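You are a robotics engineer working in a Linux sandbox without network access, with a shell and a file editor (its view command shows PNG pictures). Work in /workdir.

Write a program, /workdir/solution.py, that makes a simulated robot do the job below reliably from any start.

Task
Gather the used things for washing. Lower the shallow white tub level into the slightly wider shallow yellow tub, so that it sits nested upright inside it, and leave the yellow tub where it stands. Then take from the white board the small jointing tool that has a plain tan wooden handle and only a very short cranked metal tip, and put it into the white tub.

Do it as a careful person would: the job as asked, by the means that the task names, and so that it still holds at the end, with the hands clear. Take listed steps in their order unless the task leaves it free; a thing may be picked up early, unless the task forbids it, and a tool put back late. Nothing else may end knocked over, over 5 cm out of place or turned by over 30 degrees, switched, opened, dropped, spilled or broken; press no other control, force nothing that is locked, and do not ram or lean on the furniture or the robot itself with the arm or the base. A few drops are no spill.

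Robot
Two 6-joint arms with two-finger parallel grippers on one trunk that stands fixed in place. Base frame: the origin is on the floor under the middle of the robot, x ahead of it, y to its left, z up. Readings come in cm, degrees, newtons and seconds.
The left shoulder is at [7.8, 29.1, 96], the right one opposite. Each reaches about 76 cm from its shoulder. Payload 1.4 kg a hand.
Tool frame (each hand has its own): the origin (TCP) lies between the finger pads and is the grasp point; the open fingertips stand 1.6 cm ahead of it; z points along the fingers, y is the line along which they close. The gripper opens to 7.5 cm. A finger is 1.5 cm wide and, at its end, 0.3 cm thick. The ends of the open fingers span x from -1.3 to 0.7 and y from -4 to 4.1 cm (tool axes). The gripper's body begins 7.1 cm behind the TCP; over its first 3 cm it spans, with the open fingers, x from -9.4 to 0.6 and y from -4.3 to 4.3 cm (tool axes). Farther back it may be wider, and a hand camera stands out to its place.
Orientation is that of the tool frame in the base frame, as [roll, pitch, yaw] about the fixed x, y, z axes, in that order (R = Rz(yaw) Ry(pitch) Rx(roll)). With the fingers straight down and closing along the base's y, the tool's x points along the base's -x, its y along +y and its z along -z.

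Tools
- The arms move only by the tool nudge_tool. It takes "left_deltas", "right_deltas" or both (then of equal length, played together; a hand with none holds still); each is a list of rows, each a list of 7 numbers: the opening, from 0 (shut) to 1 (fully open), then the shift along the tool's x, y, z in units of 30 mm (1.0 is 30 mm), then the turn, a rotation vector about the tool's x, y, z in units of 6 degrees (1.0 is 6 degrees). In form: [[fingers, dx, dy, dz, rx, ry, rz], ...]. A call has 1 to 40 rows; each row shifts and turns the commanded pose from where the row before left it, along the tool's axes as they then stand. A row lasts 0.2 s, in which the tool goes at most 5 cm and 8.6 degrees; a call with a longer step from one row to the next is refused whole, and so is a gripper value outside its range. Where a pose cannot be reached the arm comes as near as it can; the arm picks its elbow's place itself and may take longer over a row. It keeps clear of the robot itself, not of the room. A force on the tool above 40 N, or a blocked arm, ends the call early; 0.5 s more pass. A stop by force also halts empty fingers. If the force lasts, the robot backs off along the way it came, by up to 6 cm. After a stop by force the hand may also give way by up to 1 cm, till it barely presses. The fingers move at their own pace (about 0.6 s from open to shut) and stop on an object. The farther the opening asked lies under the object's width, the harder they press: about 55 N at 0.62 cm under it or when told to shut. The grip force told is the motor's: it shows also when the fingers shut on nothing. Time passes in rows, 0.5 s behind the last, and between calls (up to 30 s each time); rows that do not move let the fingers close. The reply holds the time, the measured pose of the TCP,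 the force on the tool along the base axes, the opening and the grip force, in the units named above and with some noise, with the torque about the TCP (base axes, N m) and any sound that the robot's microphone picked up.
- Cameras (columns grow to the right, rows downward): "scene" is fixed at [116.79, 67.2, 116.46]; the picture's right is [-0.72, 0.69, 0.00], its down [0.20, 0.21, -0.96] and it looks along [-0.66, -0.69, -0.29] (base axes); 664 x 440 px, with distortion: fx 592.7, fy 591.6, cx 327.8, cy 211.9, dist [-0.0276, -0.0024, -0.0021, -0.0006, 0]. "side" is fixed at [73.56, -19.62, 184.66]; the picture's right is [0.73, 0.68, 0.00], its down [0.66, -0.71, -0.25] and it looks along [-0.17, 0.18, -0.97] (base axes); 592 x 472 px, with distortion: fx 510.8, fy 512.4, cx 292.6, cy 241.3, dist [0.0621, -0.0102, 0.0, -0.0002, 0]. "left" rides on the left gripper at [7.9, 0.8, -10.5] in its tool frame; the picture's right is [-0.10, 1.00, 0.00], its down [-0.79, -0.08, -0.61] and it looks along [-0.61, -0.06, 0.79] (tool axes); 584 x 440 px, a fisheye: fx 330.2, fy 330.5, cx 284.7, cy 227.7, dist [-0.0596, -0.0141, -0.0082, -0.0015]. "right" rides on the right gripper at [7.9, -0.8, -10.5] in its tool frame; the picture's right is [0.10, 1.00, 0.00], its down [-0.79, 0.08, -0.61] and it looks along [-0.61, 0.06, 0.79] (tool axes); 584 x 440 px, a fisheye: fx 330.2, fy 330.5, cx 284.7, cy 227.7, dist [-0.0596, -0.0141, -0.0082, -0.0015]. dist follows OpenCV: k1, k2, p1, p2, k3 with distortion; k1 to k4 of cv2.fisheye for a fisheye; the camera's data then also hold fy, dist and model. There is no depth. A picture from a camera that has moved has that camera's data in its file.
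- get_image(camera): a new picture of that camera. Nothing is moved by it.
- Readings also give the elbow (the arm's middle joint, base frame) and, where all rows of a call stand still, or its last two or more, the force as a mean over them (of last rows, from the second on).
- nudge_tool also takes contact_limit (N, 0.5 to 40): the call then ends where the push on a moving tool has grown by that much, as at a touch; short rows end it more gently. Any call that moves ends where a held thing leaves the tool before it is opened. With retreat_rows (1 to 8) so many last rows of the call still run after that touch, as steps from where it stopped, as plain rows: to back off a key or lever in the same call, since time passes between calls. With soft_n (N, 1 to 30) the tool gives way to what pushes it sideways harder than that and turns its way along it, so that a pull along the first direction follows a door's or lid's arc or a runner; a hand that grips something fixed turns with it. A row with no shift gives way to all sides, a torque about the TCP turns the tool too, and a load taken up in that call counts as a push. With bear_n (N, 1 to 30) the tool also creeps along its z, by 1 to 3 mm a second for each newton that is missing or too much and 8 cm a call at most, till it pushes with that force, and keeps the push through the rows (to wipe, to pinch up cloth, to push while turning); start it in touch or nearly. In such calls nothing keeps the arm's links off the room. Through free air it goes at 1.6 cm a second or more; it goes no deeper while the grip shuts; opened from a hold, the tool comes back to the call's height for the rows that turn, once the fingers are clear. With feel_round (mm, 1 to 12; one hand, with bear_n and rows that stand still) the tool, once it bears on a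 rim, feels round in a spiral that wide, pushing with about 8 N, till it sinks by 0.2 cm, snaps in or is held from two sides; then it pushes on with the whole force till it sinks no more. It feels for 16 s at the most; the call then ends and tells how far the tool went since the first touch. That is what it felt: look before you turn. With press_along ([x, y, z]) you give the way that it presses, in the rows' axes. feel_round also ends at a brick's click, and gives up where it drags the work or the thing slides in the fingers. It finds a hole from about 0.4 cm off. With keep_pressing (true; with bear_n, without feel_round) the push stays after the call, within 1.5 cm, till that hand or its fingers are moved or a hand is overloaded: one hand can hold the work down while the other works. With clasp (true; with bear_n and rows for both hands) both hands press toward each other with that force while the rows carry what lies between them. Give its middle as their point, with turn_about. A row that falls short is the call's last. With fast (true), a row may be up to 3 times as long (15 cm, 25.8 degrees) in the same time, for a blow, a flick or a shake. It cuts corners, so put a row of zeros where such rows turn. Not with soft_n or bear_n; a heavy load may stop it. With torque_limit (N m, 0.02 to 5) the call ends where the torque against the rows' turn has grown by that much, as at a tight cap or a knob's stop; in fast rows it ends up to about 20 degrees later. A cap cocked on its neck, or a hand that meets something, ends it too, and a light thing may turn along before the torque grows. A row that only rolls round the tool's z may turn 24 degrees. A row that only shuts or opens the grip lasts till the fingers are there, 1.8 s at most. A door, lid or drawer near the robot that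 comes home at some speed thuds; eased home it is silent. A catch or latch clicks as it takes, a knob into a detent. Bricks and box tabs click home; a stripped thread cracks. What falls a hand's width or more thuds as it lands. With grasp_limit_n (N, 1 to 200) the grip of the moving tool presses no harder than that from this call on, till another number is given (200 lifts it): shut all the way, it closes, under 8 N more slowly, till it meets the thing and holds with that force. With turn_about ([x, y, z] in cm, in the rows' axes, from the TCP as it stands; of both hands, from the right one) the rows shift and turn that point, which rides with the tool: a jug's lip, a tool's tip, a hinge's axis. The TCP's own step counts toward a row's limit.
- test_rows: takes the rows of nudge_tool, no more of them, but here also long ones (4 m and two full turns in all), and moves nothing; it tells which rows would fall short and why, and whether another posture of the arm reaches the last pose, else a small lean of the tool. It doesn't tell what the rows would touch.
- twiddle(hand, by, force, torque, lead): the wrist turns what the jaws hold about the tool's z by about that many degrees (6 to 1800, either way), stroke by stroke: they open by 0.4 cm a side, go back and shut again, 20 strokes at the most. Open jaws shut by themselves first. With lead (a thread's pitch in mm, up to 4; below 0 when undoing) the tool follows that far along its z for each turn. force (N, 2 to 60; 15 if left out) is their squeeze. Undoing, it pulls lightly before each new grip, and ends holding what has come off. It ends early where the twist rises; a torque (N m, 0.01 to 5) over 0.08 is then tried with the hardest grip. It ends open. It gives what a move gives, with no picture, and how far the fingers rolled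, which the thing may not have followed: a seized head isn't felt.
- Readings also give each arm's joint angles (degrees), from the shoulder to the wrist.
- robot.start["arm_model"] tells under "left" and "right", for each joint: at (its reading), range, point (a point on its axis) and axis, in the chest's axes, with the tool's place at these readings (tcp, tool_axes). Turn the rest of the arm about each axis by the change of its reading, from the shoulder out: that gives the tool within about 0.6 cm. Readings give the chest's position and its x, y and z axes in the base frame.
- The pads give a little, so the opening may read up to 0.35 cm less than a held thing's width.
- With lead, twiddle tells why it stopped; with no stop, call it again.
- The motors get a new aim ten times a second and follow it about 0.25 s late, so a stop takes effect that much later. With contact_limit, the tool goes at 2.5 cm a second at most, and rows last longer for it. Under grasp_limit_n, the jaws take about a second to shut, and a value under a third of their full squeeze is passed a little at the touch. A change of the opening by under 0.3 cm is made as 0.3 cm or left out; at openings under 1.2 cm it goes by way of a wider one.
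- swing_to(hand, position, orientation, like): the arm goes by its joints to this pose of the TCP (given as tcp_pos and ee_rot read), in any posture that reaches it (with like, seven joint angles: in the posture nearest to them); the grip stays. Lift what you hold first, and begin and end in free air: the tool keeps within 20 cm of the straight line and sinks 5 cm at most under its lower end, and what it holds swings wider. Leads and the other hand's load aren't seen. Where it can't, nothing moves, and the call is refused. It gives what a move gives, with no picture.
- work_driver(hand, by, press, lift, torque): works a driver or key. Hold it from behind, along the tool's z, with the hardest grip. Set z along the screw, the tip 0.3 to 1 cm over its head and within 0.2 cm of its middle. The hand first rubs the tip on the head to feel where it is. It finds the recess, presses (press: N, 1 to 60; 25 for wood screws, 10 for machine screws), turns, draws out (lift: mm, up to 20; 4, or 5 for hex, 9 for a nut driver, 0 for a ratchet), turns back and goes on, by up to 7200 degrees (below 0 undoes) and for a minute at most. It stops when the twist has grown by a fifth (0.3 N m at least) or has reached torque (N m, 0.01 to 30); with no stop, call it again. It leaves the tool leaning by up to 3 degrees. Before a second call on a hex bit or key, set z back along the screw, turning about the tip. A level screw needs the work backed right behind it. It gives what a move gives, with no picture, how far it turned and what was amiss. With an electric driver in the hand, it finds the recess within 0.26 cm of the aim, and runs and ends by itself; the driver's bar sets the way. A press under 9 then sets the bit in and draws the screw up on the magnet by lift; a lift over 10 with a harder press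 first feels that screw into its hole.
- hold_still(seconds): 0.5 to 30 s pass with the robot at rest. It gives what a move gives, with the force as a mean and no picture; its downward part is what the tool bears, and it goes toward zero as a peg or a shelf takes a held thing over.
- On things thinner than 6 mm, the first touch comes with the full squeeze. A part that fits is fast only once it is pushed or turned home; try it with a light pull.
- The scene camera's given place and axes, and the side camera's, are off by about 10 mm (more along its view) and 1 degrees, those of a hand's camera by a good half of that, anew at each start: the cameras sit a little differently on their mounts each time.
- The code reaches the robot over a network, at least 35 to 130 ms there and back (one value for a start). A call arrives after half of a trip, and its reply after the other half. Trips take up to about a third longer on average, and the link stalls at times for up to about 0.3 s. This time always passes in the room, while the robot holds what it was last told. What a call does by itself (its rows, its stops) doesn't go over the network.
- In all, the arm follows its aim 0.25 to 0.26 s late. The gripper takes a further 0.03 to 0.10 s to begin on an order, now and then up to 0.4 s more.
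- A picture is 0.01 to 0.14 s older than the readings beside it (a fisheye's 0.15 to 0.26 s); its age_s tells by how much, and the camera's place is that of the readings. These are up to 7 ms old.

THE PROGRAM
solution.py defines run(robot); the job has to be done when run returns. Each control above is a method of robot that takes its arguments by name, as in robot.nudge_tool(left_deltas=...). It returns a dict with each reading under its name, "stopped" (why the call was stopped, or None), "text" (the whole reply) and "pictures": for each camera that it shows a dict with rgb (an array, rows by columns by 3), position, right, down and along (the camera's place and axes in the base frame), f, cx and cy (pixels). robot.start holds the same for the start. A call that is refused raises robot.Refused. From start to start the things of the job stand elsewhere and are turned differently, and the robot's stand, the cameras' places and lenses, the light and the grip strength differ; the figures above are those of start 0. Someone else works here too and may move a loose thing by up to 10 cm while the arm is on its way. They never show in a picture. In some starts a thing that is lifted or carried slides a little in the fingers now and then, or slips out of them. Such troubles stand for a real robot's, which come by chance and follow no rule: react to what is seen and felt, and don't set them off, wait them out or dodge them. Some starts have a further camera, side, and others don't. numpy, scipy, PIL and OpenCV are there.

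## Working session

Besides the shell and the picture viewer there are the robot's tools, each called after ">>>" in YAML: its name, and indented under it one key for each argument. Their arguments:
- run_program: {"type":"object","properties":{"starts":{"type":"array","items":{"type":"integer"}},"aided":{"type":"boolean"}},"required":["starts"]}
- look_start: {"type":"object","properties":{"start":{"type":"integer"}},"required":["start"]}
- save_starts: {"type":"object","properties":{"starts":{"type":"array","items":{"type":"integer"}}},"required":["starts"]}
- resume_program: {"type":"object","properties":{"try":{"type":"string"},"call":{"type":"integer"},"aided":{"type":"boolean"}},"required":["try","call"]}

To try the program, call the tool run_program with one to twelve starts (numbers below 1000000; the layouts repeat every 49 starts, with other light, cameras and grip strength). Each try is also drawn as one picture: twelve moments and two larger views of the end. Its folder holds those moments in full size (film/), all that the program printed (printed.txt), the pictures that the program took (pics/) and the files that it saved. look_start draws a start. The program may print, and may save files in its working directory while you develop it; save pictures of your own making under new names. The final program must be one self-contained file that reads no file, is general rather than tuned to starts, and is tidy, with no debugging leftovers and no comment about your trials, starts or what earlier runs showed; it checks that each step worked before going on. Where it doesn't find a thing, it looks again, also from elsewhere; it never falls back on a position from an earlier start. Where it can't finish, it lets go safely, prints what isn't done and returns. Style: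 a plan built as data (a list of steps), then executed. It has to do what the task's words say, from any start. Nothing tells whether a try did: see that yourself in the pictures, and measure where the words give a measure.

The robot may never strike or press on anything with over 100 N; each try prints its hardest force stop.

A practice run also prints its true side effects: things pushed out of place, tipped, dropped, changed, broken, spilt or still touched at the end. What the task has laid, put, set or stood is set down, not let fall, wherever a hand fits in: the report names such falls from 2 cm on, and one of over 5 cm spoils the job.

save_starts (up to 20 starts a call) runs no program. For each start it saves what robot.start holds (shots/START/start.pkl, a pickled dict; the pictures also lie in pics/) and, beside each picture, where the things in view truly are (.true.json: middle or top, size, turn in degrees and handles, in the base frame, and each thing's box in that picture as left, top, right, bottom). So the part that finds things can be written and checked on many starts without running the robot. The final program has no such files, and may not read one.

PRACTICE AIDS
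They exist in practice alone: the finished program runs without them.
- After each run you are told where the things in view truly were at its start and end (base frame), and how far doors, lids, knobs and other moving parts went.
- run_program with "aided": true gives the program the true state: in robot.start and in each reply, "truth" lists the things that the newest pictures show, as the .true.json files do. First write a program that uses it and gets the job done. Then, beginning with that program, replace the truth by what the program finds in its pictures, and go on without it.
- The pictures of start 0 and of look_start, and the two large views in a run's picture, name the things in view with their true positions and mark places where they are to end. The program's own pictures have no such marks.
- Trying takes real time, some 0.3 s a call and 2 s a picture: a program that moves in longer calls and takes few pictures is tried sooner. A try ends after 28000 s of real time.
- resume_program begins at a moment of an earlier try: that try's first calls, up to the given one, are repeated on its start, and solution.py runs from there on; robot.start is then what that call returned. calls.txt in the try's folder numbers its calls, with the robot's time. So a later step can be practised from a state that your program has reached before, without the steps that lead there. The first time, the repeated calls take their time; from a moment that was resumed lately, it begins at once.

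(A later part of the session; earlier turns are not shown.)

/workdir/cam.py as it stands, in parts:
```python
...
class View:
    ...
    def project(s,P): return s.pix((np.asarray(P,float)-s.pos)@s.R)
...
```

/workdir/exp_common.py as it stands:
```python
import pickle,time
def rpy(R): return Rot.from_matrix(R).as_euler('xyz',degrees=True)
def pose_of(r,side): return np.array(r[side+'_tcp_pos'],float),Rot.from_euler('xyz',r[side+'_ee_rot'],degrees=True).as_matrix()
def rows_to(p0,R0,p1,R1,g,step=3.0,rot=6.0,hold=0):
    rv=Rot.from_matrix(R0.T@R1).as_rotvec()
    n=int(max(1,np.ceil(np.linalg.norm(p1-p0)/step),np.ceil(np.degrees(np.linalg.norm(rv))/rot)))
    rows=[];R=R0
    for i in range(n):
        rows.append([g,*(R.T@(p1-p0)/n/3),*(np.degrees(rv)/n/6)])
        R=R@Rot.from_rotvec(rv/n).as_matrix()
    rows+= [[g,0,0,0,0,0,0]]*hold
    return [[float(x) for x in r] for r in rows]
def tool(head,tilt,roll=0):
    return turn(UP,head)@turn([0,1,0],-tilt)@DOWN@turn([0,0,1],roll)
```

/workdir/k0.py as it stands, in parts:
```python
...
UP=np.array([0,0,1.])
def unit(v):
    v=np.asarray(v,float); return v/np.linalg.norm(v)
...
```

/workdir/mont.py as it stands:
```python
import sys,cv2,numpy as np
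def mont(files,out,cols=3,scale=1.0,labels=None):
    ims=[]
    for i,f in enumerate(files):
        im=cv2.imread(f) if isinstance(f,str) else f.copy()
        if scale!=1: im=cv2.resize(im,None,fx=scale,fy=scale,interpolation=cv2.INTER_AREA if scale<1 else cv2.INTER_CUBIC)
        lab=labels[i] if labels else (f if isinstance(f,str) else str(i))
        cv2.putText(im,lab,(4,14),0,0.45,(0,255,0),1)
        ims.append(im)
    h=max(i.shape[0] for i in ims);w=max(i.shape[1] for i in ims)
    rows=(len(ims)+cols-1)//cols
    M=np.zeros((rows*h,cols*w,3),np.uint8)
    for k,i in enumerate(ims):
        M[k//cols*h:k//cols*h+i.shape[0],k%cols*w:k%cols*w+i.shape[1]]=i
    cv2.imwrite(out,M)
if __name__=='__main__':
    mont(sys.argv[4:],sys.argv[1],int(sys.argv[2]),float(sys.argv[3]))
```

>>> run_program:
  starts: [4,9,12]
  aided: true

```text
start 4: the program ran to its end; ended at 97 s after 79 calls; force stops 0; side effects: none; picture: runs/005_start4/film.png
truly, at the start (base frame, cm): adhesive tub middle [62.2, 16.4, 79.4], turned 58.0 degrees; mortar tub middle [44.3, -7.6, 79.7], turned 36.0 degrees; short jointer middle [63.0, -32.3, 79.2], turned 22.0 degrees
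truly, at the end (base frame, cm): adhesive tub middle [62.2, 16.4, 79.4], turned 58.0 degrees; mortar tub middle [44.3, -7.6, 79.7], turned 36.0 degrees; short jointer middle [63.0, -32.3, 79.2], turned 22.0 degrees; tan rag middle [70.7, -8.9, 76.5], its own corners [[78.9, -4.2, 76.9], [64.7, -7.3, 76.3], [66.3, -17.0, 76.7], [69.2, -3.0, 76.3]], 62% lying open; safety drawer middle [67.4, 5.9, 63.4], slid to 0.0 (shut 0.0, open 33.0); flat jointer middle [79.8, -29.4, 79.3], turned -39.0 degrees; pointing jointer middle [67.8, -42.6, 79.2], turned -14.0 degrees
truly, parts that move: safety drawer slides from 0 (shut) to 330 (open) mm: 0 at the start, 0 to 0 on the way, 0 at the end
-0.06 -0.04 -0.51] [-0.1  0.6 -0.2] [2.3, 0.0, -1.7] None
right 0 err [0.22 0.14 0.39] [ 0.  -0.6 -0.5] [7.2, -0.9, -1.7] None
right 1 err [-0.04 -0.01 -0.01] [ 0.  -0.   0.1] [8.2, -0.6, 0.4] None
right 0 err [ 0.07 -0.05  0.04] [-0.5  0.1  0.6] [8.2, -1.7, 1.1] None
right 1 err [ 0.01  0.01 -0.03] [0. 0. 0.] [10.0, -0.8, 1.0] None
right 0 err [-0.07 -0.22  0.3 ] [ 0.4 -0.1  0. ] [-3.2, -0.6, -1.9] None
right 1 err [-0.05  0.01  0.28] [ 0.4 -0.2 -0.1] [-3.3, -0.6, -0.7] None
right 0 err [0.2  0.23 0.48] [-0.7 -0.9  0.2] [-6.8, -0.4, -0.9] None
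right 1 err [0.13 0.07 0.01] [-0.  -0.2 -0.2] [2.0, 0.8, 1.2] None
right 0 err [ 0.02 -0.34 -0.33] [-0.1  0.9 -0.7] [4.1, 0.6, 1.6] None
right 1 err [-0.21  0.18 -0.23] [-0.2  0.6  0.3] [2.7, 0.4, -0.7] None
right 0 err [ 0.   -0.27  0.71] [ 0.6 -0.8  0.4] [-1.9, -1.5, -0.2] None
right 1 err [ 0.06  0.13 -0.01] [ 0.1 -0.3 -0. ] [-3.6, -2.2, 0.5] None
right 0 err [ 0.23  0.17 -0.42] [-0.5  0.6 -0.4] [3.3, 1.7, 2.1] None
right 1 err [ 0.04  0.06 -0.03] [-0.2 -0.  -0.2] [2.6, 1.5, 0.4] None
right 0 err [-0.11 -0.02  0.51] [ 1.1 -0.6 -0.1] [-5.1, -3.2, -0.5] None
right 1 err [-0.08  0.01  0.01] [-0.1 -0.1  0.2] [-4.5, -3.4, -0.1] None
right 0 err [ 0.02 -0.03  0.  ] [-0.1  0.1  0.6] [-2.7, -2.1, 1.5] None
right 1 err [0.05 0.02 0.01] [-0.1 -0.1 -0.2] [-3.7, -2.7, -0.1] None
right 0 err [-0.14  0.13 -0.39] [-0.5  0.9 -0.5] [0.9, 0.9, -1.4] None
right 1 err [-0.01 -0.01 -0.05] [-0.4  0.1  0.3] [-0.5, 1.2, -0.8] None
left 0 err [-0.26  0.15  0.17] [-0.1  0.  -0.2] [-4.3, 1.4, -1.8] None
left 1 err [-0.06  0.06  0.02] [-0.1  0.   0.2] [-3.7, 1.4, -2.2] None
left 0 err [ 0.03  0.01 -0.03] [ 0.3 -0.1  0.2] [-2.3, 0.4, 0.0] None
left 1 err [ 0.03  0.   -0.03] [ 0.3 -0.1  0.2] [-1.7, 0.5, -0.1] None
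left 0 err [-0.01 -0.02  0.38] [-0.1 -0.2 -0.2] [-7.4, 2.5, -0.3] None
left 1 err [ 0.07 -0.02  0.02] [-0.   0.  -0.2] [-4.5, 1.8, 0.3] None
left 0 err [ 0.05 -0.14 -1.26] [0.5 1.2 0. ] [5.2, -0.9, -0.9] None
left 1 err [ 0.09 -0.1   0.04] [-0.1 -0.2  0.1] [7.5, -2.2, -0.4] None
skip left [57.2 13.4 87.4] (np.float64(-0.8137064975889601), np.float64(3.078148274250708))
skip left [59.2 21.4 87.4] (np.float64(-0.7404220143292832), np.float64(3.7539287956361704))
left 0 err [-0.09  0.08  0.81] [-1.  -1.1 -0.5] [-3.5, 4.0, -1.7] None
left 1 err [-0.01  0.03  0.  ] [-0.1 -0.1  0.2] [-4.6, 3.7, -1.3] None
left 0 err [ 0.14  0.05 -0.57] [0.4 0.8 0.5] [4.1, -2.2, 0.2] None
left 1 err [-0.11  0.09 -0.5 ] [0.4 0.7 0.3] [3.1, -2.2, -1.4] None

start 9: the program ran to its end; ended at 85 s after 73 calls; force stops 0; side effects: none; picture: runs/005_start9/film.png
truly, at the start (base frame, cm): adhesive tub middle [62.4, 21.1, 79.4], turned 34.0 degrees; mortar tub middle [44.8, 4.0, 79.7], turned 153.0 degrees; short jointer middle [63.0, -25.2, 79.2], turned 22.0 degrees
truly, at the end (base frame, cm): adhesive tub middle [62.4, 21.1, 79.4], turned 34.0 degrees; mortar tub middle [44.8, 4.0, 79.7], turned 153.0 degrees; short jointer middle [63.0, -25.2, 79.2], turned 22.0 degrees; tan rag middle [70.7, -1.9, 76.5], its own corners [[78.9, 2.9, 76.9], [64.7, -0.2, 76.3], [66.3, -10.0, 76.7], [69.2, 4.1, 76.3]], 62% lying open; safety drawer middle [67.4, 13.0, 63.4], slid to 0.0 (shut 0.0, open 33.0); pointing jointer middle [67.8, -35.5, 79.2], turned -14.0 degrees
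truly, parts that move: safety drawer slides from 0 (shut) to 330 (open) mm: 0 at the start, 0 to 0 on the way, 0 at the end
ght 0 err [ 0.08  0.01 -0.13] [ 0.  -0.  -0.1] [-5.0, -1.2, 0.8] None
right 1 err [ 0.05  0.01 -0.12] [-0.   0.1 -0.1] [-1.0, -1.5, 0.6] None
skip right [ 58.  -28.2  86.2] (np.float64(0.010846202933393556), np.float64(-3.0181633619903607))
right 0 err [-0.04  0.24 -0.58] [ 0.1  0.9 -0.2] [5.9, 0.6, -0.3] None
right 1 err [-0.12  0.1  -0.37] [-0.2  0.7  0.1] [4.8, -0.2, -0.2] None
right 0 err [ 0.08 -0.36  1.35] [ 0.2 -1.5  0.4] [-7.6, -1.6, -1.2] None
right 1 err [ 0.03 -0.02 -0.15] [-0.1  0.3 -0.2] [-3.1, -0.4, 0.4] None
skip right [ 55.  -19.2  89.2] (np.float64(0.2815599821481456), np.float64(-0.6879508644028931))
right 0 err [ 0.04  0.18 -0.95] [-0.7  0.4 -0.4] [2.5, 1.9, -0.5] None
right 1 err [-0.14 -0.02  0.01] [-0.   0.2 -0.2] [3.7, 3.6, 0.3] None
right 0 err [-0.01 -0.1   1.02] [ 0.8 -0.7  0.3] [-4.9, -5.1, -1.6] None
right 1 err [0.04 0.03 0.  ] [-0.1 -0.   0.4] [-5.1, -4.1, -0.8] None
right 0 err [-0.05  0.18 -0.93] [-0.5  1.  -0.5] [3.2, 2.4, -0.9] None
right 1 err [ 0.04  0.07 -0.03] [-0.  -0.1 -0.2] [3.7, 3.6, -1.4] None
right 0 err [-0.02 -0.12  0.95] [ 0.5 -0.8 -0. ] [-5.3, -5.2, -1.7] None
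right 1 err [-0.04 -0.08  0.02] [ 0.  -0.1  0.1] [-3.5, -2.7, -0.3] None
skip right [44.8  8.  87.7] (np.float64(-2.8457898600279776), np.float64(-4.110295541764657))
right 0 err [ 0.46  0.17 -0.61] [-0.1  0.7  0.8] [-0.3, 0.4, -2.8] None
right 1 err [ 0.02 -0.09  0.01] [ 0.1  0.3 -0.1] [-0.3, 1.4, -2.1] None
left 0 err [-0.24 -0.06  0.11] [ 0.3 -0.1 -0.1] [-4.5, -0.6, -3.3] None
left 1 err [ 0.11  0.04 -0.01] [-0.1 -0.2  0.1] [-4.6, 0.4, -2.3] None
left 0 err [0.11 0.19 0.23] [ 0.1 -0.  -0.1] [-0.6, -0.3, 0.7] None
left 1 err [ 0.09  0.09 -0.06] [0.1 0.1 0. ] [2.0, 0.4, 1.3] None
left 0 err [-0.16  0.05  0.1 ] [0.1 0.1 0. ] [-8.2, 1.5, -0.4] None
left 1 err [ 0.16 -0.07  0.14] [-0.2 -0.5  0.1] [-4.1, 0.9, 0.2] None
left 0 err [-0.28 -0.34 -1.27] [ 0.3  1.5 -0.2] [5.3, -0.8, -1.4] None
left 1 err [ 0.02 -0.11  0.09] [ 0.  -0.2 -0. ] [4.0, -0.8, -0.7] None
left 0 err [0.14 0.35 1.21] [-0.9 -1.2  0.3] [-14.0, 4.9, -2.3] None
left 1 err [-0.02 -0.07 -0.13] [0.  0.  0.1] [-7.8, 2.4, -1.5] None
skip left [59.4 26.1 87.4] (np.float64(-0.7260156654381831), np.float64(2.1078888189400686))
left 0 err [ 0.2   0.05 -0.57] [0.8 1.1 0.4] [2.3, -0.1, 0.0] None
left 1 err [-0.04  0.01 -0.02] [ 0.3  0.1 -0. ] [3.0, -2.1, 1.0] None
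left 0 err [ 0.13 -0.17  0.63] [-0.3 -1.2 -0.3] [1.6, -0.3, 0.9] None
left 1 err [-0.04 -0.09  0.22] [-0.3 -0.5 -0.1] [-1.9, 0.4, 0.8] None

start 12: the program ran to its end; ended at 88 s after 76 calls; force stops 0; side effects: none; picture: runs/005_start12/film.png
truly, at the start (base frame, cm): adhesive tub middle [63.4, 11.9, 79.4], turned -65.0 degrees; mortar tub middle [49.6, -4.8, 79.7], turned 139.0 degrees; short jointer middle [63.0, -32.3, 79.2], turned 22.0 degrees
truly, at the end (base frame, cm): adhesive tub middle [63.4, 11.9, 79.4], turned -65.0 degrees; mortar tub middle [49.6, -4.8, 79.7], turned 139.0 degrees; short jointer middle [63.0, -32.3, 79.2], turned 22.0 degrees; tan rag middle [70.7, -8.9, 76.5], its own corners [[78.9, -4.2, 76.9], [64.7, -7.3, 76.3], [66.3, -17.0, 76.7], [69.2, -3.0, 76.3]], 62% lying open; safety drawer middle [67.4, 5.9, 63.4], slid to 0.0 (shut 0.0, open 33.0); flat jointer middle [79.8, -29.4, 79.3], turned -39.0 degrees; pointing jointer middle [67.8, -42.6, 79.2], turned -14.0 degrees
truly, parts that move: safety drawer slides from 0 (shut) to 330 (open) mm: 0 at the start, 0 to 0 on the way, 0 at the end
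1.2 -0.2] [-2.7, 0.7, -2.2] None
right 1 err [0.13 0.01 0.02] [-0.2 -0.3 -0. ] [5.5, -0.5, 0.3] None
right 0 err [0.08 0.09 0.7 ] [ 0.2 -0.7 -0.1] [-7.0, 0.1, -1.6] None
right 1 err [0.07 0.02 0.16] [-0.2 -0.   0.1] [4.3, -0.3, 0.4] None
right 0 err [-0.12 -0.14 -0.89] [-0.7  1.   0.8] [-0.1, 0.4, -2.2] None
right 1 err [ 0.06 -0.11  0.16] [ 0.  -0.2  0.1] [2.2, -0.8, 0.0] None
right 0 err [ 0.16 -0.01  0.33] [ 0.6 -0.1 -0.6] [-3.1, 0.1, -1.7] None
right 1 err [0.14 0.07 0.06] [ 0.1 -0.2 -0.2] [-0.7, -0.5, -0.6] None
right 0 err [-0.03  0.12  0.48] [-0.8 -0.7  0.8] [-5.9, -0.9, -1.3] None
right 1 err [ 0.03 -0.07  0.41] [ 0.1 -0.5 -0. ] [-3.2, -0.3, 0.5] None
right 0 err [ 0.39 -0.05 -0.69] [-0.1  1.1 -1.2] [4.5, 1.7, 0.7] None
right 1 err [-0.19  0.01  0.07] [0.3 0.3 0.4] [3.6, 1.0, 0.3] None
right 0 err [-0.13  0.08  0.86] [ 0.2 -0.6  0.6] [-1.5, -1.1, 1.1] None
right 1 err [-0.07  0.02  0.06] [-0.1 -0.   0.2] [-1.9, -0.9, -0.1] None
right 0 err [ 0.1   0.12 -0.97] [-0.3  0.7 -0.4] [4.2, 2.4, -0.4] None
right 1 err [ 0.04  0.08 -0.06] [ 0.1 -0.3 -0.2] [3.1, 2.1, -1.1] None
right 0 err [-0.1  -0.23  0.89] [ 0.8 -0.5  0. ] [-6.1, -3.5, -0.2] None
right 1 err [-0.01 -0.03 -0.2 ] [-0.2  0.1  0.1] [-5.6, -2.7, -1.3] None
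skip right [49.6 -0.8 87.7] (np.float64(-0.3275671292189486), np.float64(-1.176917897177276))
right 0 err [ 0.33  0.41 -0.36] [-0.   0.4  0.4] [0.9, 0.4, -1.8] None
right 1 err [ 0.   -0.07  0.01] [-0.2 -0.1 -0.4] [0.3, 0.4, -1.0] None
left 0 err [-0.12  0.15  0.29] [-0.4 -0.2 -0.2] [-3.7, 1.5, -2.6] None
left 1 err [-0.01  0.03  0.07] [ 0.  -0.   0.2] [-4.0, 2.2, -2.8] None
left 0 err [ 0.04 -0.11  0.06] [-0.2 -0.  -0.1] [-7.6, 2.5, -2.4] None
left 1 err [ 0.07 -0.05  0.06] [ 0.1 -0.1  0. ] [-1.4, 1.0, 1.5] None
left 0 err [ 0.03  0.05 -0.05] [-0.1 -0.3  0.1] [-12.1, 4.7, -0.2] None
left 1 err [0.04 0.04 0.02] [-0.1 -0.4  0.1] [-7.0, 2.4, -0.2] None
left 0 err [ 0.21  0.04 -0.86] [ 0.5  1.4 -0.1] [7.0, -2.8, -0.2] None
left 1 err [-0.43  0.12 -0.59] [ 0.6  0.9 -0. ] [5.0, -1.5, -1.0] None
skip left [58.4  8.9 87.4] (np.float64(-3.5945781365226566), np.float64(2.7040816890060455))
skip left [60.4 16.9 87.4] (np.float64(-2.409643602770565), np.float64(5.751498295412148))
left 0 err [0.05 0.08 0.62] [-0.5 -1.5  0.1] [-4.8, 3.2, -1.4] None
left 1 err [ 0.04 -0.02  0.22] [ 0.  -0.4 -0.1] [-4.3, 3.5, -1.7] None
left 0 err [-0.1   0.15 -0.99] [0.9 1.2 0. ] [6.0, -3.6, -0.5] None
left 1 err [ 0.01 -0.06 -0.05] [-0.2  0.2  0.1] [3.8, -3.3, 0.3] None
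```

```bash
cd /workdir; cat > z.py <<'E'
import pickle,cv2,numpy as np
from mont import mont
log=pickle.load(open('runs/005_start4/log.pkl','rb'))
ims=[(255*(im['pictures'][s]['rgb'][...,::-1]/255.)**.8).astype(np.uint8) for s,r,im in log]
print(len(ims))
idx=[2,3,4,5,8,10,11,12,13]
mont([ims[i] for i in idx],'my/a.png',3,1,[str(i) for i in idx])
E
python3 z.py
```

```text
27
```

View /workdir/my/a.png

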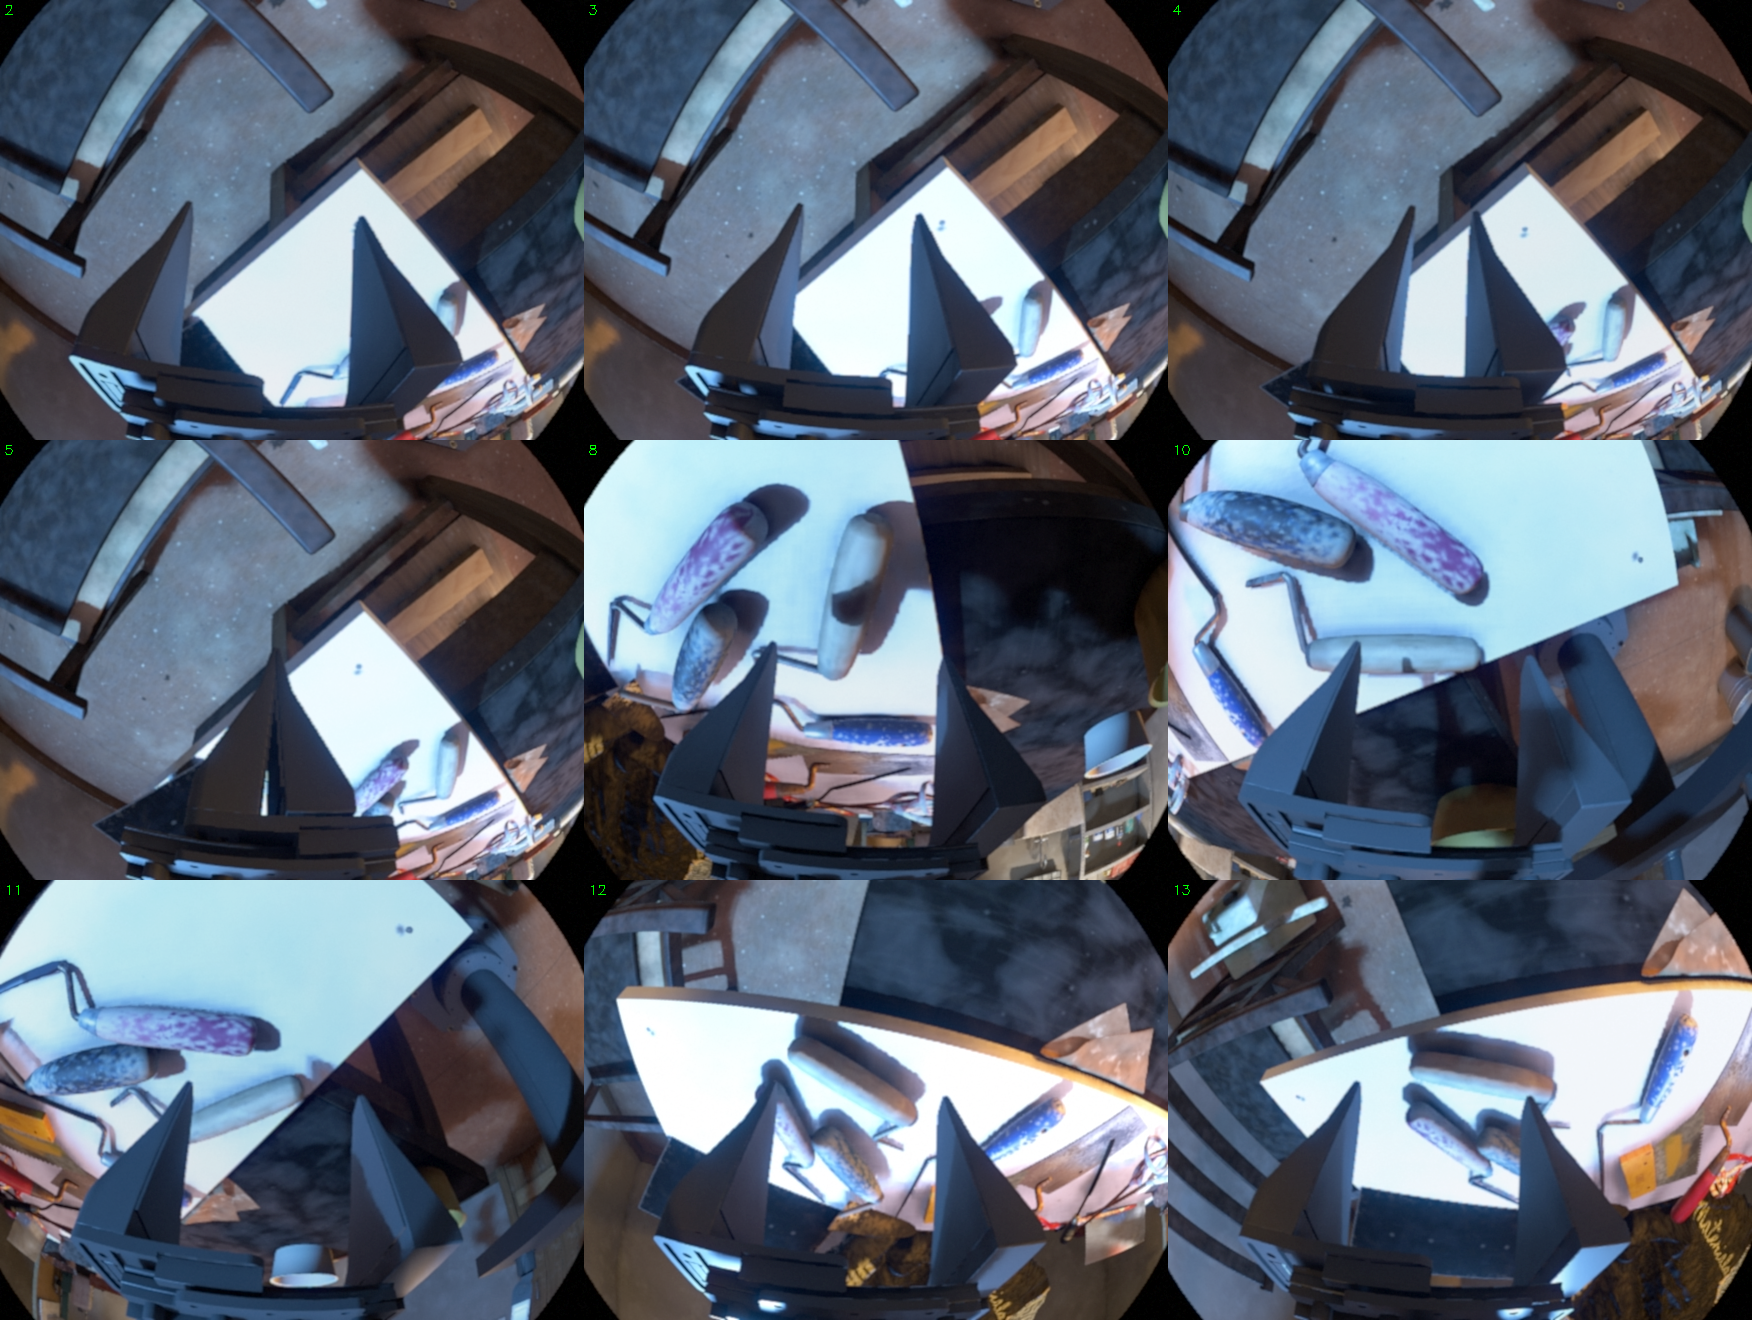

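```bash
cd /workdir; cat > tubfit0.py <<'E'
import pickle,cv2,numpy as np,sys
from cam import View
from mont import mont
from scipy.optimize import least_squares
exec(open('k0.py').read()+open('exp_common.py').read())
def samp(img,uv):
    sh=uv.shape[:-1];m=uv.reshape(-1,uv.shape[-2],2).astype(np.float32)
    return cv2.remap(img,m,None,cv2.INTER_LINEAR,borderMode=cv2.BORDER_REPLICATE).reshape(*sh,-1)
def field(rgb):
    im=cv2.GaussianBlur((rgb/255.).astype(np.float32)**.6,(0,0),0.8)
    gx=cv2.Sobel(im,-1,1,0)/8;gy=cv2.Sobel(im,-1,0,1)/8
    a=(gx*gx-gy*gy).mean(2);b=2*(gx*gy).mean(2);m2=np.hypot(a,b)+1e-12;m=np.sqrt(m2)
    th=np.arctan2(b,a)/2;Y,X=np.mgrid[:m.shape[0],:m.shape[1]].astype(np.float32)
    c,s=np.cos(th),np.sin(th)
    keep=(m>=cv2.remap(m,X+c,Y+s,1))&(m>=cv2.remap(m,X-c,Y-s,1))
    w=keep*m2/(m2+0.012**2)
    return im,np.dstack([w*a/m2,w*b/m2]).astype(np.float32)
A=np.linspace(0,2*np.pi,72,endpoint=False);C=np.c_[np.cos(A),np.sin(A),0*A];Tn=np.c_[-np.sin(A),np.cos(A),0*A]
def contour(sh,eye):
    ro,ri,rb,h=sh
    P=[C*ro,C*ri];T=[Tn,Tn];K=[np.zeros(72),np.ones(72)]
    sl=(ro-rb)/h
    vis=(C@eye-sl*eye[2]-ro)>0
    P.append((C*rb-UP*h)[vis]);T.append(Tn[vis]);K.append(np.full(vis.sum(),2))
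    d=np.hypot(*eye[:2]);q=(ro+sl*eye[2])/d
    if q<1:
        for s in(-1,1):
            a=np.arctan2(eye[1],eye[0])+s*np.arccos(q);e=np.array([np.cos(a),np.sin(a),0])
            t=np.linspace(.1,.9,10)[:,None];P.append(e*(ro+(rb-ro)*t)-UP*h*t);T.append(np.tile(unit(e*(rb-ro)-UP*h),(10,1)));K.append(np.full(10,3))
    return np.vstack(P),np.vstack(T),np.concatenate(K)
def fit(v,c0,sh,free=False):
    im,F=field(v.rgb);rng=np.random.default_rng(0)
    x=np.zeros(5);sd=np.array([1.2,1.2,1.2,3,3.]);pr=sd.copy()
    H,W=F.shape[:2]
    def pose(x): return c0+x[...,:3],Rot.from_rotvec(np.radians(np.concatenate([x[...,3:5],0*x[...,:1]],-1))).as_matrix()
    cov=np.diag(sd**2)
    for sg,n in((7,1500),(5,600),(3.5,400),(2.5,300),(2,300),(1.5,300),(1.5,300),(1.2,300)):
        B=cv2.GaussianBlur(F,(0,0),sg)*sg*2.5
        c,R=pose(x);P,T,K=contour(sh,R.T@(v.pos-c))
        X=rng.multivariate_normal(x,cov,n);c,R=pose(X)
        uv=v.project(c[:,None]+P@R.transpose(0,2,1));t=v.project(c[:,None]+(P+.1*T)@R.transpose(0,2,1))-uv
        t2=np.stack([t[...,1]**2-t[...,0]**2,-2*t[...,0]*t[...,1]],-1)/((t**2).sum(-1)[...,None]+1e-12)
        s=np.minimum((samp(B,uv)*t2).sum(-1),1).mean(1)
        o=np.argsort(-s)[:25];x=X[o].mean(0);cov=np.cov(X[o].T)*1.5+np.diag((sd*.02)**2)
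    sc=s[o[0]]
    for it in range(4):
        c,R=pose(x);P,T,K=contour(sh,R.T@(v.pos-c))
        uv=v.project(c+P@R.T);t=v.project(c+(P+.05*T)@R.T)-uv;t/=np.linalg.norm(t,axis=1,keepdims=True);n=t[:,::-1]*[1,-1]
        off=np.arange(-2.5,2.6,.25)
        g=np.linalg.norm(samp(im,uv[:,None]+(off[:,None]+.6)*n[:,None])-samp(im,uv[:,None]+(off[:,None]-.6)*n[:,None]),axis=-1)
        k=g.argmax(1);ok=(k>0)&(k<len(off)-1)&(g.max(1)>.025)&(uv>2).all(1)&(uv<[W-3,H-3]).all(1)
        tgt=uv+off[k][:,None]*n
        def res(x):
            c,R=pose(x);return np.r_[(((v.project(c+P@R.T)-tgt)*n).sum(1))[ok],x/pr*.3]
        x=least_squares(res,x,loss='cauchy',f_scale=.5).x
    c,R=pose(x)
    # residual in cm per kind
    r=-((v.project(c+P@R.T)-tgt)*n).sum(1)
    return c,R,sc,(P,K,tgt,n,ok)
SH={'adhesive tub':[6.7,6.25,5.6,6.4],'mortar tub':[7.3,6.85,6.1,7.0]}
if __name__=='__main__':
  fits=[];ims=[]
  for s in(4,9,12):
    for i,(side,r,im) in enumerate(pickle.load(open(f'runs/005_start{s}/log.pkl','rb'))):
        if r is None: continue
        v=View(im['pictures'][side])
        for t in im['truth']:
            if t['name'] in SH:
                c0=np.array([*t['centre'][:2],t['foot_top_z'][1]])
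                uv=v.project(c0);d=np.linalg.norm(c0-v.pos)
                if d>36 or not(60<uv[0]<520 and 30<uv[1]<260): continue
                c,R,sc,dat=fit(v,c0,SH[t['name']])
                fits.append((s,i,t['name'],v,c0,c,R,sc,dat,r))
                print(s,i,side,t['name'][:3],round(d),'sc %.2f'%sc,'dpos',(c-c0).round(2),'tilt',np.degrees(Rot.from_matrix(R).as_rotvec())[:2].round(1))
                o=v.rgb[...,::-1].copy()
                for p in v.project(c+dat[0]@R.T): cv2.circle(o,tuple(p.round().astype(int).tolist()),1,(0,0,255),-1)
                ims.append(o)
  pickle.dump(fits,open('my/fits0.pkl','wb'))
  mont(ims[:9],'my/a.png',3,.9)
E
time python3 tubfit0.py
```

```text
4 14 right mor 28 sc 0.58 dpos [ 1.63  0.43 -0.12] tilt [ 2.3 -2.1]
4 15 right mor 18 sc 0.56 dpos [1.03 0.55 0.34] tilt [ 2.4 -2.6]
4 16 right mor 17 sc 0.64 dpos [1.06 0.61 0.8 ] tilt [ 3.7 -1.4]
4 17 right mor 19 sc 0.55 dpos [0.31 1.25 0.19] tilt [ 2.9 -0.9]
4 18 right mor 18 sc 0.59 dpos [ 0.39 -0.47  0.24] tilt [-0.  -2.3]
4 20 left adh 30 sc 0.66 dpos [ 0.73 -0.41  0.56] tilt [ 0.1 -2.3]
4 21 left adh 18 sc 0.56 dpos [ 0.6  -0.34  0.46] tilt [-0.2 -2.5]
4 22 left adh 17 sc 0.64 dpos [ 0.54 -0.16  0.9 ] tilt [-0.1 -3. ]
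4 23 left mor 25 sc 0.67 dpos [ 0.71 -1.39  0.12] tilt [-2.2 -3.1]
4 24 left mor 19 sc 0.56 dpos [ 0.56 -1.33  0.53] tilt [-2.6 -3.2]
9 12 right mor 28 sc 0.54 dpos [ 0.81  0.67 -1.09] tilt [ 0.5 -1.7]
9 13 right mor 18 sc 0.57 dpos [ 0.91  0.27 -0.55] tilt [-0.2 -2.8]
9 14 right mor 17 sc 0.61 dpos [ 1.61  0.31 -0.42] tilt [-1.1 -2.7]
9 15 right mor 19 sc 0.55 dpos [ 0.45  0.95 -0.5 ] tilt [ 2.6 -1.4]
9 17 left adh 30 sc 0.67 dpos [ 1.03 -0.26  0.94] tilt [-1.3 -4. ]
9 18 left adh 18 sc 0.55 dpos [ 0.58 -0.79  0.66] tilt [-2.1 -4. ]
9 19 left adh 17 sc 0.63 dpos [ 0.43 -0.51  1.28] tilt [-3.2 -4.2]
9 20 left adh 21 sc 0.61 dpos [ 1.68 -0.59  1.02] tilt [-1.4 -5.8]
9 21 left mor 25 sc 0.64 dpos [ 0.88 -1.96  0.42] tilt [-4.8 -3.9]
9 22 left mor 19 sc 0.61 dpos [ 0.3  -1.88  0.85] tilt [-5.6 -3.8]
12 14 right mor 28 sc 0.60 dpos [-0.06  0.11 -1.53] tilt [0.3 0. ]
12 15 right mor 18 sc 0.53 dpos [ 0.04  0.07 -0.84] tilt [ 0.1 -0.6]
12 16 right mor 17 sc 0.55 dpos [ 0.62  0.28 -1.29] tilt [0.8 0.5]
12 17 right mor 19 sc 0.59 dpos [-0.35 -0.04 -0.62] tilt [1.2 1.7]
12 19 left adh 30 sc 0.68 dpos [ 1.26 -1.65  0.43] tilt [-2.2 -2.2]
12 20 left adh 18 sc 0.56 dpos [ 1.18 -1.93  0.55] tilt [-2.5 -2.3]
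12 21 left adh 18 sc 0.57 dpos [ 1.21 -2.05  0.95] tilt [-2.9 -1.6]
12 22 left adh 32 sc 0.71 dpos [-0.25 -2.1  -0.03] tilt [-2.8 -1.5]
12 22 left mor 25 sc 0.66 dpos [ 0.78 -3.03  0.15] tilt [-4.6 -2. ]
12 23 left mor 19 sc 0.57 dpos [ 0.52 -2.96  0.9 ] tilt [-5.2 -1.9]
real	0m10.405s
user	0m9.378s
sys	0m1.321s
```

View /workdir/my/a.png

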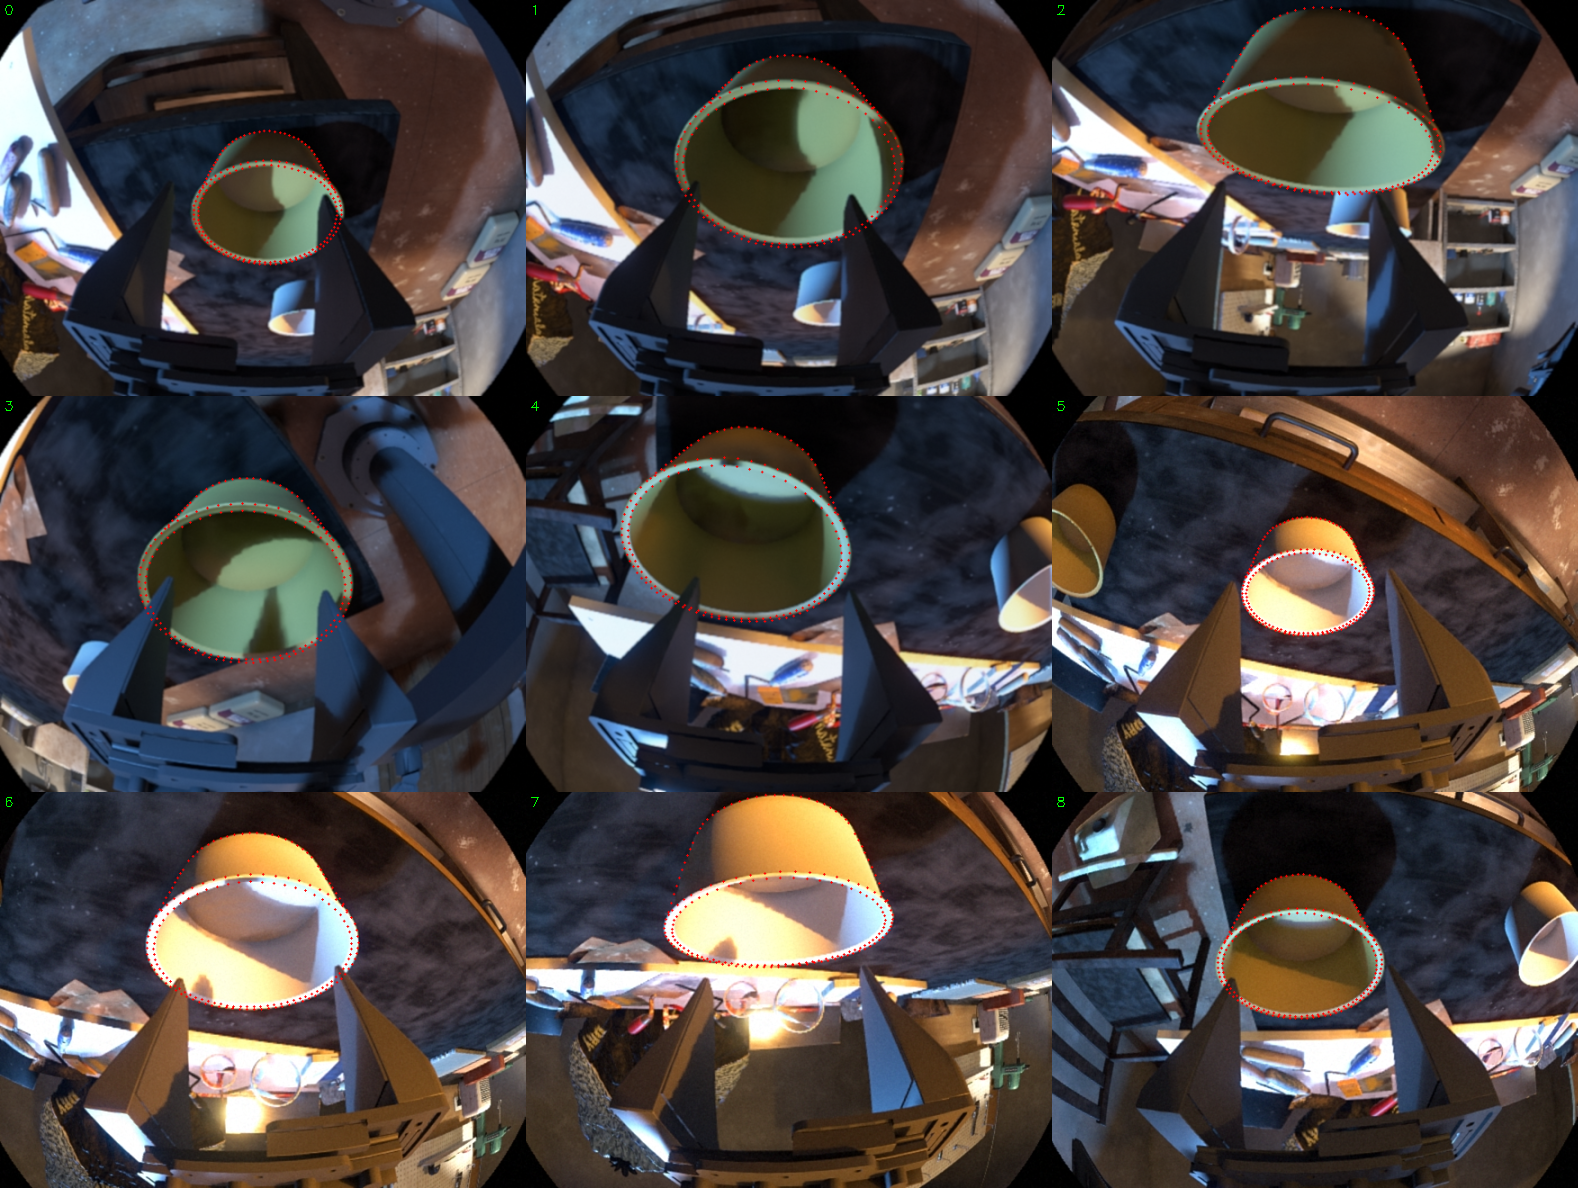

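```bash
cd /workdir; cat > z.py <<'E'
import tubfit0 as T,pickle,numpy as np
from tubfit0 import *
fits=pickle.load(open('my/fits0.pkl','rb'))
for name,h in(('adhesive tub',6.4),('mortar tub',6.95)):
  sh=SH[name][:3]+[h]
  for rep in range(3):
    out=[]
    for s,i,n,v,c0,c,R,sc,dat,r in fits:
        if n!=name or np.linalg.norm(c-v.pos)>24: continue
        c,R,sc,(P,K,tgt,nr,ok)=fit(v,c,sh)
        E=P*[1,1,0];E/=np.linalg.norm(E,axis=1,keepdims=True);t=-P[:,2]/h
        def res(x):
            rad=np.where(K==1,x[6],x[5]*(1-t)+x[7]*t)
            Q=E*rad[:,None]+P*[0,0,1]
            RR=Rot.from_rotvec([x[3],x[4],0]).as_matrix()@R
            return (((v.project(c+x[:3]+Q@RR.T)-tgt)*nr).sum(1))[ok]
        o=least_squares(res,np.r_[np.zeros(5),sh[:3]],loss='cauchy',f_scale=.4)
        out.append(np.r_[o.x[5:],np.median(abs(o.fun)),sc])
    out=np.array(out);sh=list(np.median(out[:,:3],0))+[h];print(name,np.median(out,0).round(3),out.std(0).round(3))
E
python3 z.py
```

```text
adhesive tub [6.799 6.399 5.664 0.295 0.567] [0.083 0.128 0.096 0.044 0.035]
adhesive tub [6.82  6.41  5.696 0.266 0.592] [0.083 0.127 0.138 0.03  0.043]
adhesive tub [6.815 6.404 5.712 0.257 0.592] [0.085 0.134 0.142 0.039 0.041]
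mortar tub [7.251 6.867 6.031 0.382 0.571] [1.242 1.175 1.04  0.097 0.032]
mortar tub [7.266 6.892 6.032 0.378 0.58 ] [0.161 0.186 0.153 0.075 0.053]
mortar tub [7.238 6.879 6.    0.426 0.584] [0.168 0.183 0.165 0.07  0.058]
```

```bash
cd /workdir; cat > z.py <<'E'
from tubfit0 import *
fits=pickle.load(open('my/fits0.pkl','rb'))
ims=[]
for k in(12,16,23,26):
    s,i,n,v,c0,c,R,sc,dat,r=fits[k]
    sh=[6.7,6.3,5.6,6.4] if n[0]=='a' else [7.3,6.9,6.05,6.95]
    c,R,sc,(P,K,tgt,nr,ok)=fit(v,c,sh)
    uv=v.project(c+P@R.T);x0,y0=np.maximum(uv.min(0)-8,0).astype(int);x1,y1=(uv.max(0)+8).astype(int)
    o=cv2.resize((255*(v.rgb[y0:y1,x0:x1,::-1]/255.)**.7).astype(np.uint8),None,fx=3,fy=3,interpolation=cv2.INTER_CUBIC)
    for p in (uv-[x0,y0]+.5)*3-.5: cv2.circle(o,tuple(p.round().astype(int).tolist()),1,(0,0,255),-1)
    ims.append(o)
mont(ims,'my/a.png',2,1)
E
python3 z.py
```

```text
(no output)
```

View /workdir/my/a.png

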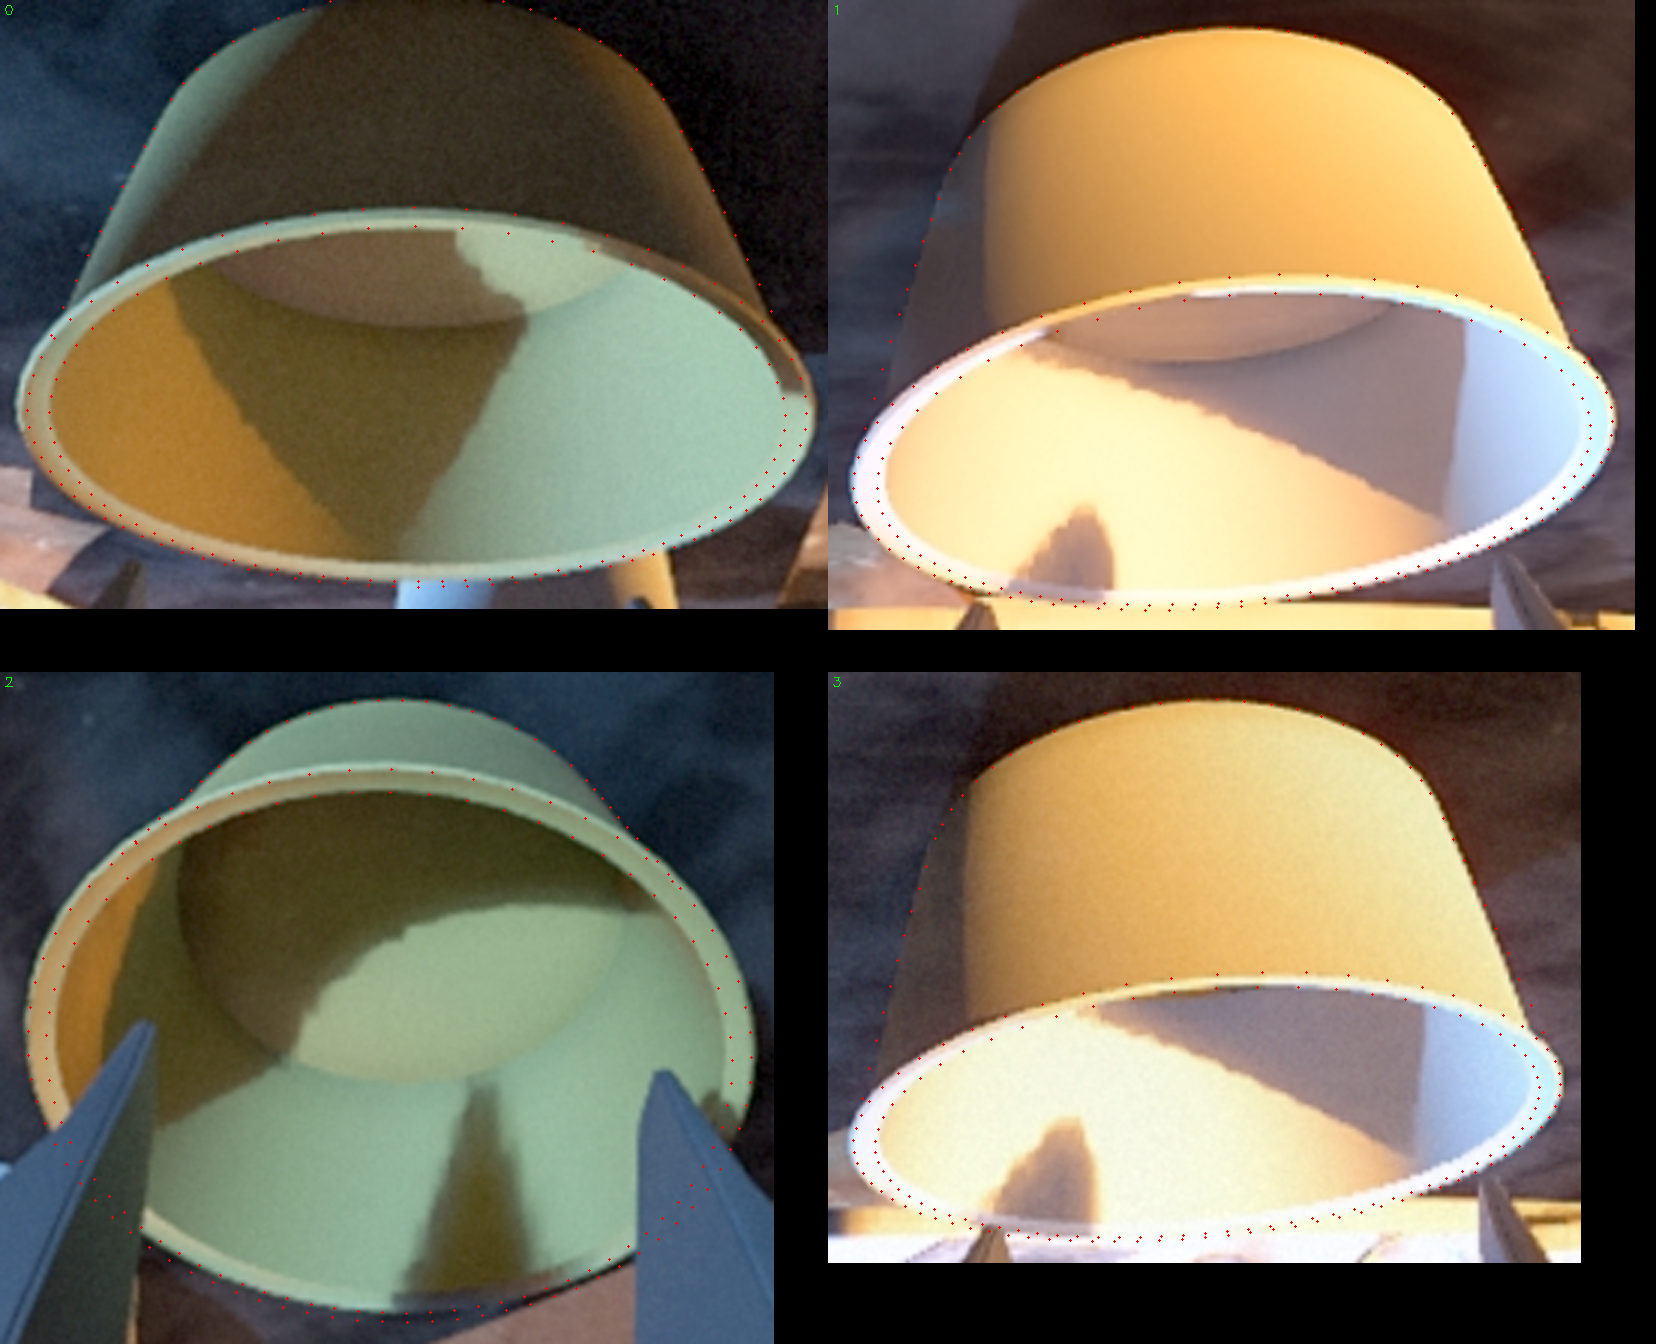

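```bash
cd /workdir; cat > z.py <<'E'
import tubfit0 as T0
from tubfit0 import *
def contour(sh,eye,fix=None):
    rc,rt,rw,rb,h=sh
    cen=C*rc-UP*rt;s=np.cross(Tn,eye-cen);s/=np.linalg.norm(s,axis=1,keepdims=True)
    P=[cen+rt*s,cen-rt*s];T=[Tn,Tn];K=[np.zeros(72),np.ones(72)]
    sl=(rw-rb)/h
    vis=(C@eye-sl*eye[2]-rw)>0
    if fix is not None: vis=fix[0]
    P.append((C*rb-UP*h)[vis]);T.append(Tn[vis]);K.append(np.full(vis.sum(),2))
    d=np.hypot(*eye[:2]);q=(rw+sl*eye[2])/d
    if (q<1 if fix is None else fix[1]):
        for s in(-1,1):
            a=np.arctan2(eye[1],eye[0])+s*np.arccos(min(q,1));e=np.array([np.cos(a),np.sin(a),0])
            t=np.linspace(.3,.9,10)[:,None];P.append(e*(rw+(rb-rw)*t)-UP*h*t);T.append(np.tile(unit(e*(rb-rw)-UP*h),(10,1)));K.append(np.full(10,3))
    contour.fix=(vis,q<1)
    return np.vstack(P),np.vstack(T),np.concatenate(K)
T0.contour=contour
fits=pickle.load(open('my/fits0.pkl','rb'))
for name,sh in(('adhesive tub',[6.45,.27,6.6,5.6,6.45]),('mortar tub',[7.05,.28,7.15,6.05,7.0])):
  for rep in range(3):
    out=[]
    for s,i,n,v,c0,c,R,sc,dat,r in fits:
        if n!=name or np.linalg.norm(c-v.pos)>24: continue
        c,R,sc,(P,K,tgt,nr,ok)=fit(v,c,sh);fix=contour.fix;eye=R.T@(v.pos-c)
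        def res(x):
            Q=contour([sh[0],*x[5:]],eye,fix)[0]
            RR=Rot.from_rotvec([x[3],x[4],0]).as_matrix()@R
            return (((v.project(c+x[:3]+Q@RR.T)-tgt)*nr).sum(1))[ok]
        o=least_squares(res,np.r_[np.zeros(5),sh[1:]],loss='cauchy',f_scale=.4)
        out.append(np.r_[o.x[5:],np.median(abs(o.fun)),sc])
    out=np.array(out);sh=[sh[0]]+list(np.median(out[:,:4],0));print(name,sh[0],np.median(out,0).round(3),out.std(0).round(3))
E
python3 z.py
```

```text
adhesive tub 6.45 [0.266 6.515 5.609 6.457 0.29  0.649] [0.019 0.041 0.048 0.11  0.035 0.03 ]
adhesive tub 6.45 [0.269 6.517 5.608 6.488 0.281 0.664] [0.02  0.042 0.043 0.102 0.028 0.031]
adhesive tub 6.45 [0.268 6.526 5.605 6.493 0.292 0.664] [0.021 0.043 0.047 0.105 0.035 0.034]
mortar tub 7.05 [0.265 7.198 5.876 6.905 0.268 0.616] [0.016 0.1   0.049 0.216 0.051 0.03 ]
mortar tub 7.05 [0.266 7.129 5.891 6.867 0.303 0.694] [0.018 0.052 0.044 0.141 0.049 0.031]
mortar tub 7.05 [0.263 7.112 5.879 6.853 0.284 0.696] [0.018 0.051 0.043 0.128 0.046 0.028]/workdir/z.py:14: RuntimeWarning: invalid value encountered in arccos
  a=np.arctan2(eye[1],eye[0])+s*np.arccos(min(q,1));e=np.array([np.cos(a),np.sin(a),0])
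```

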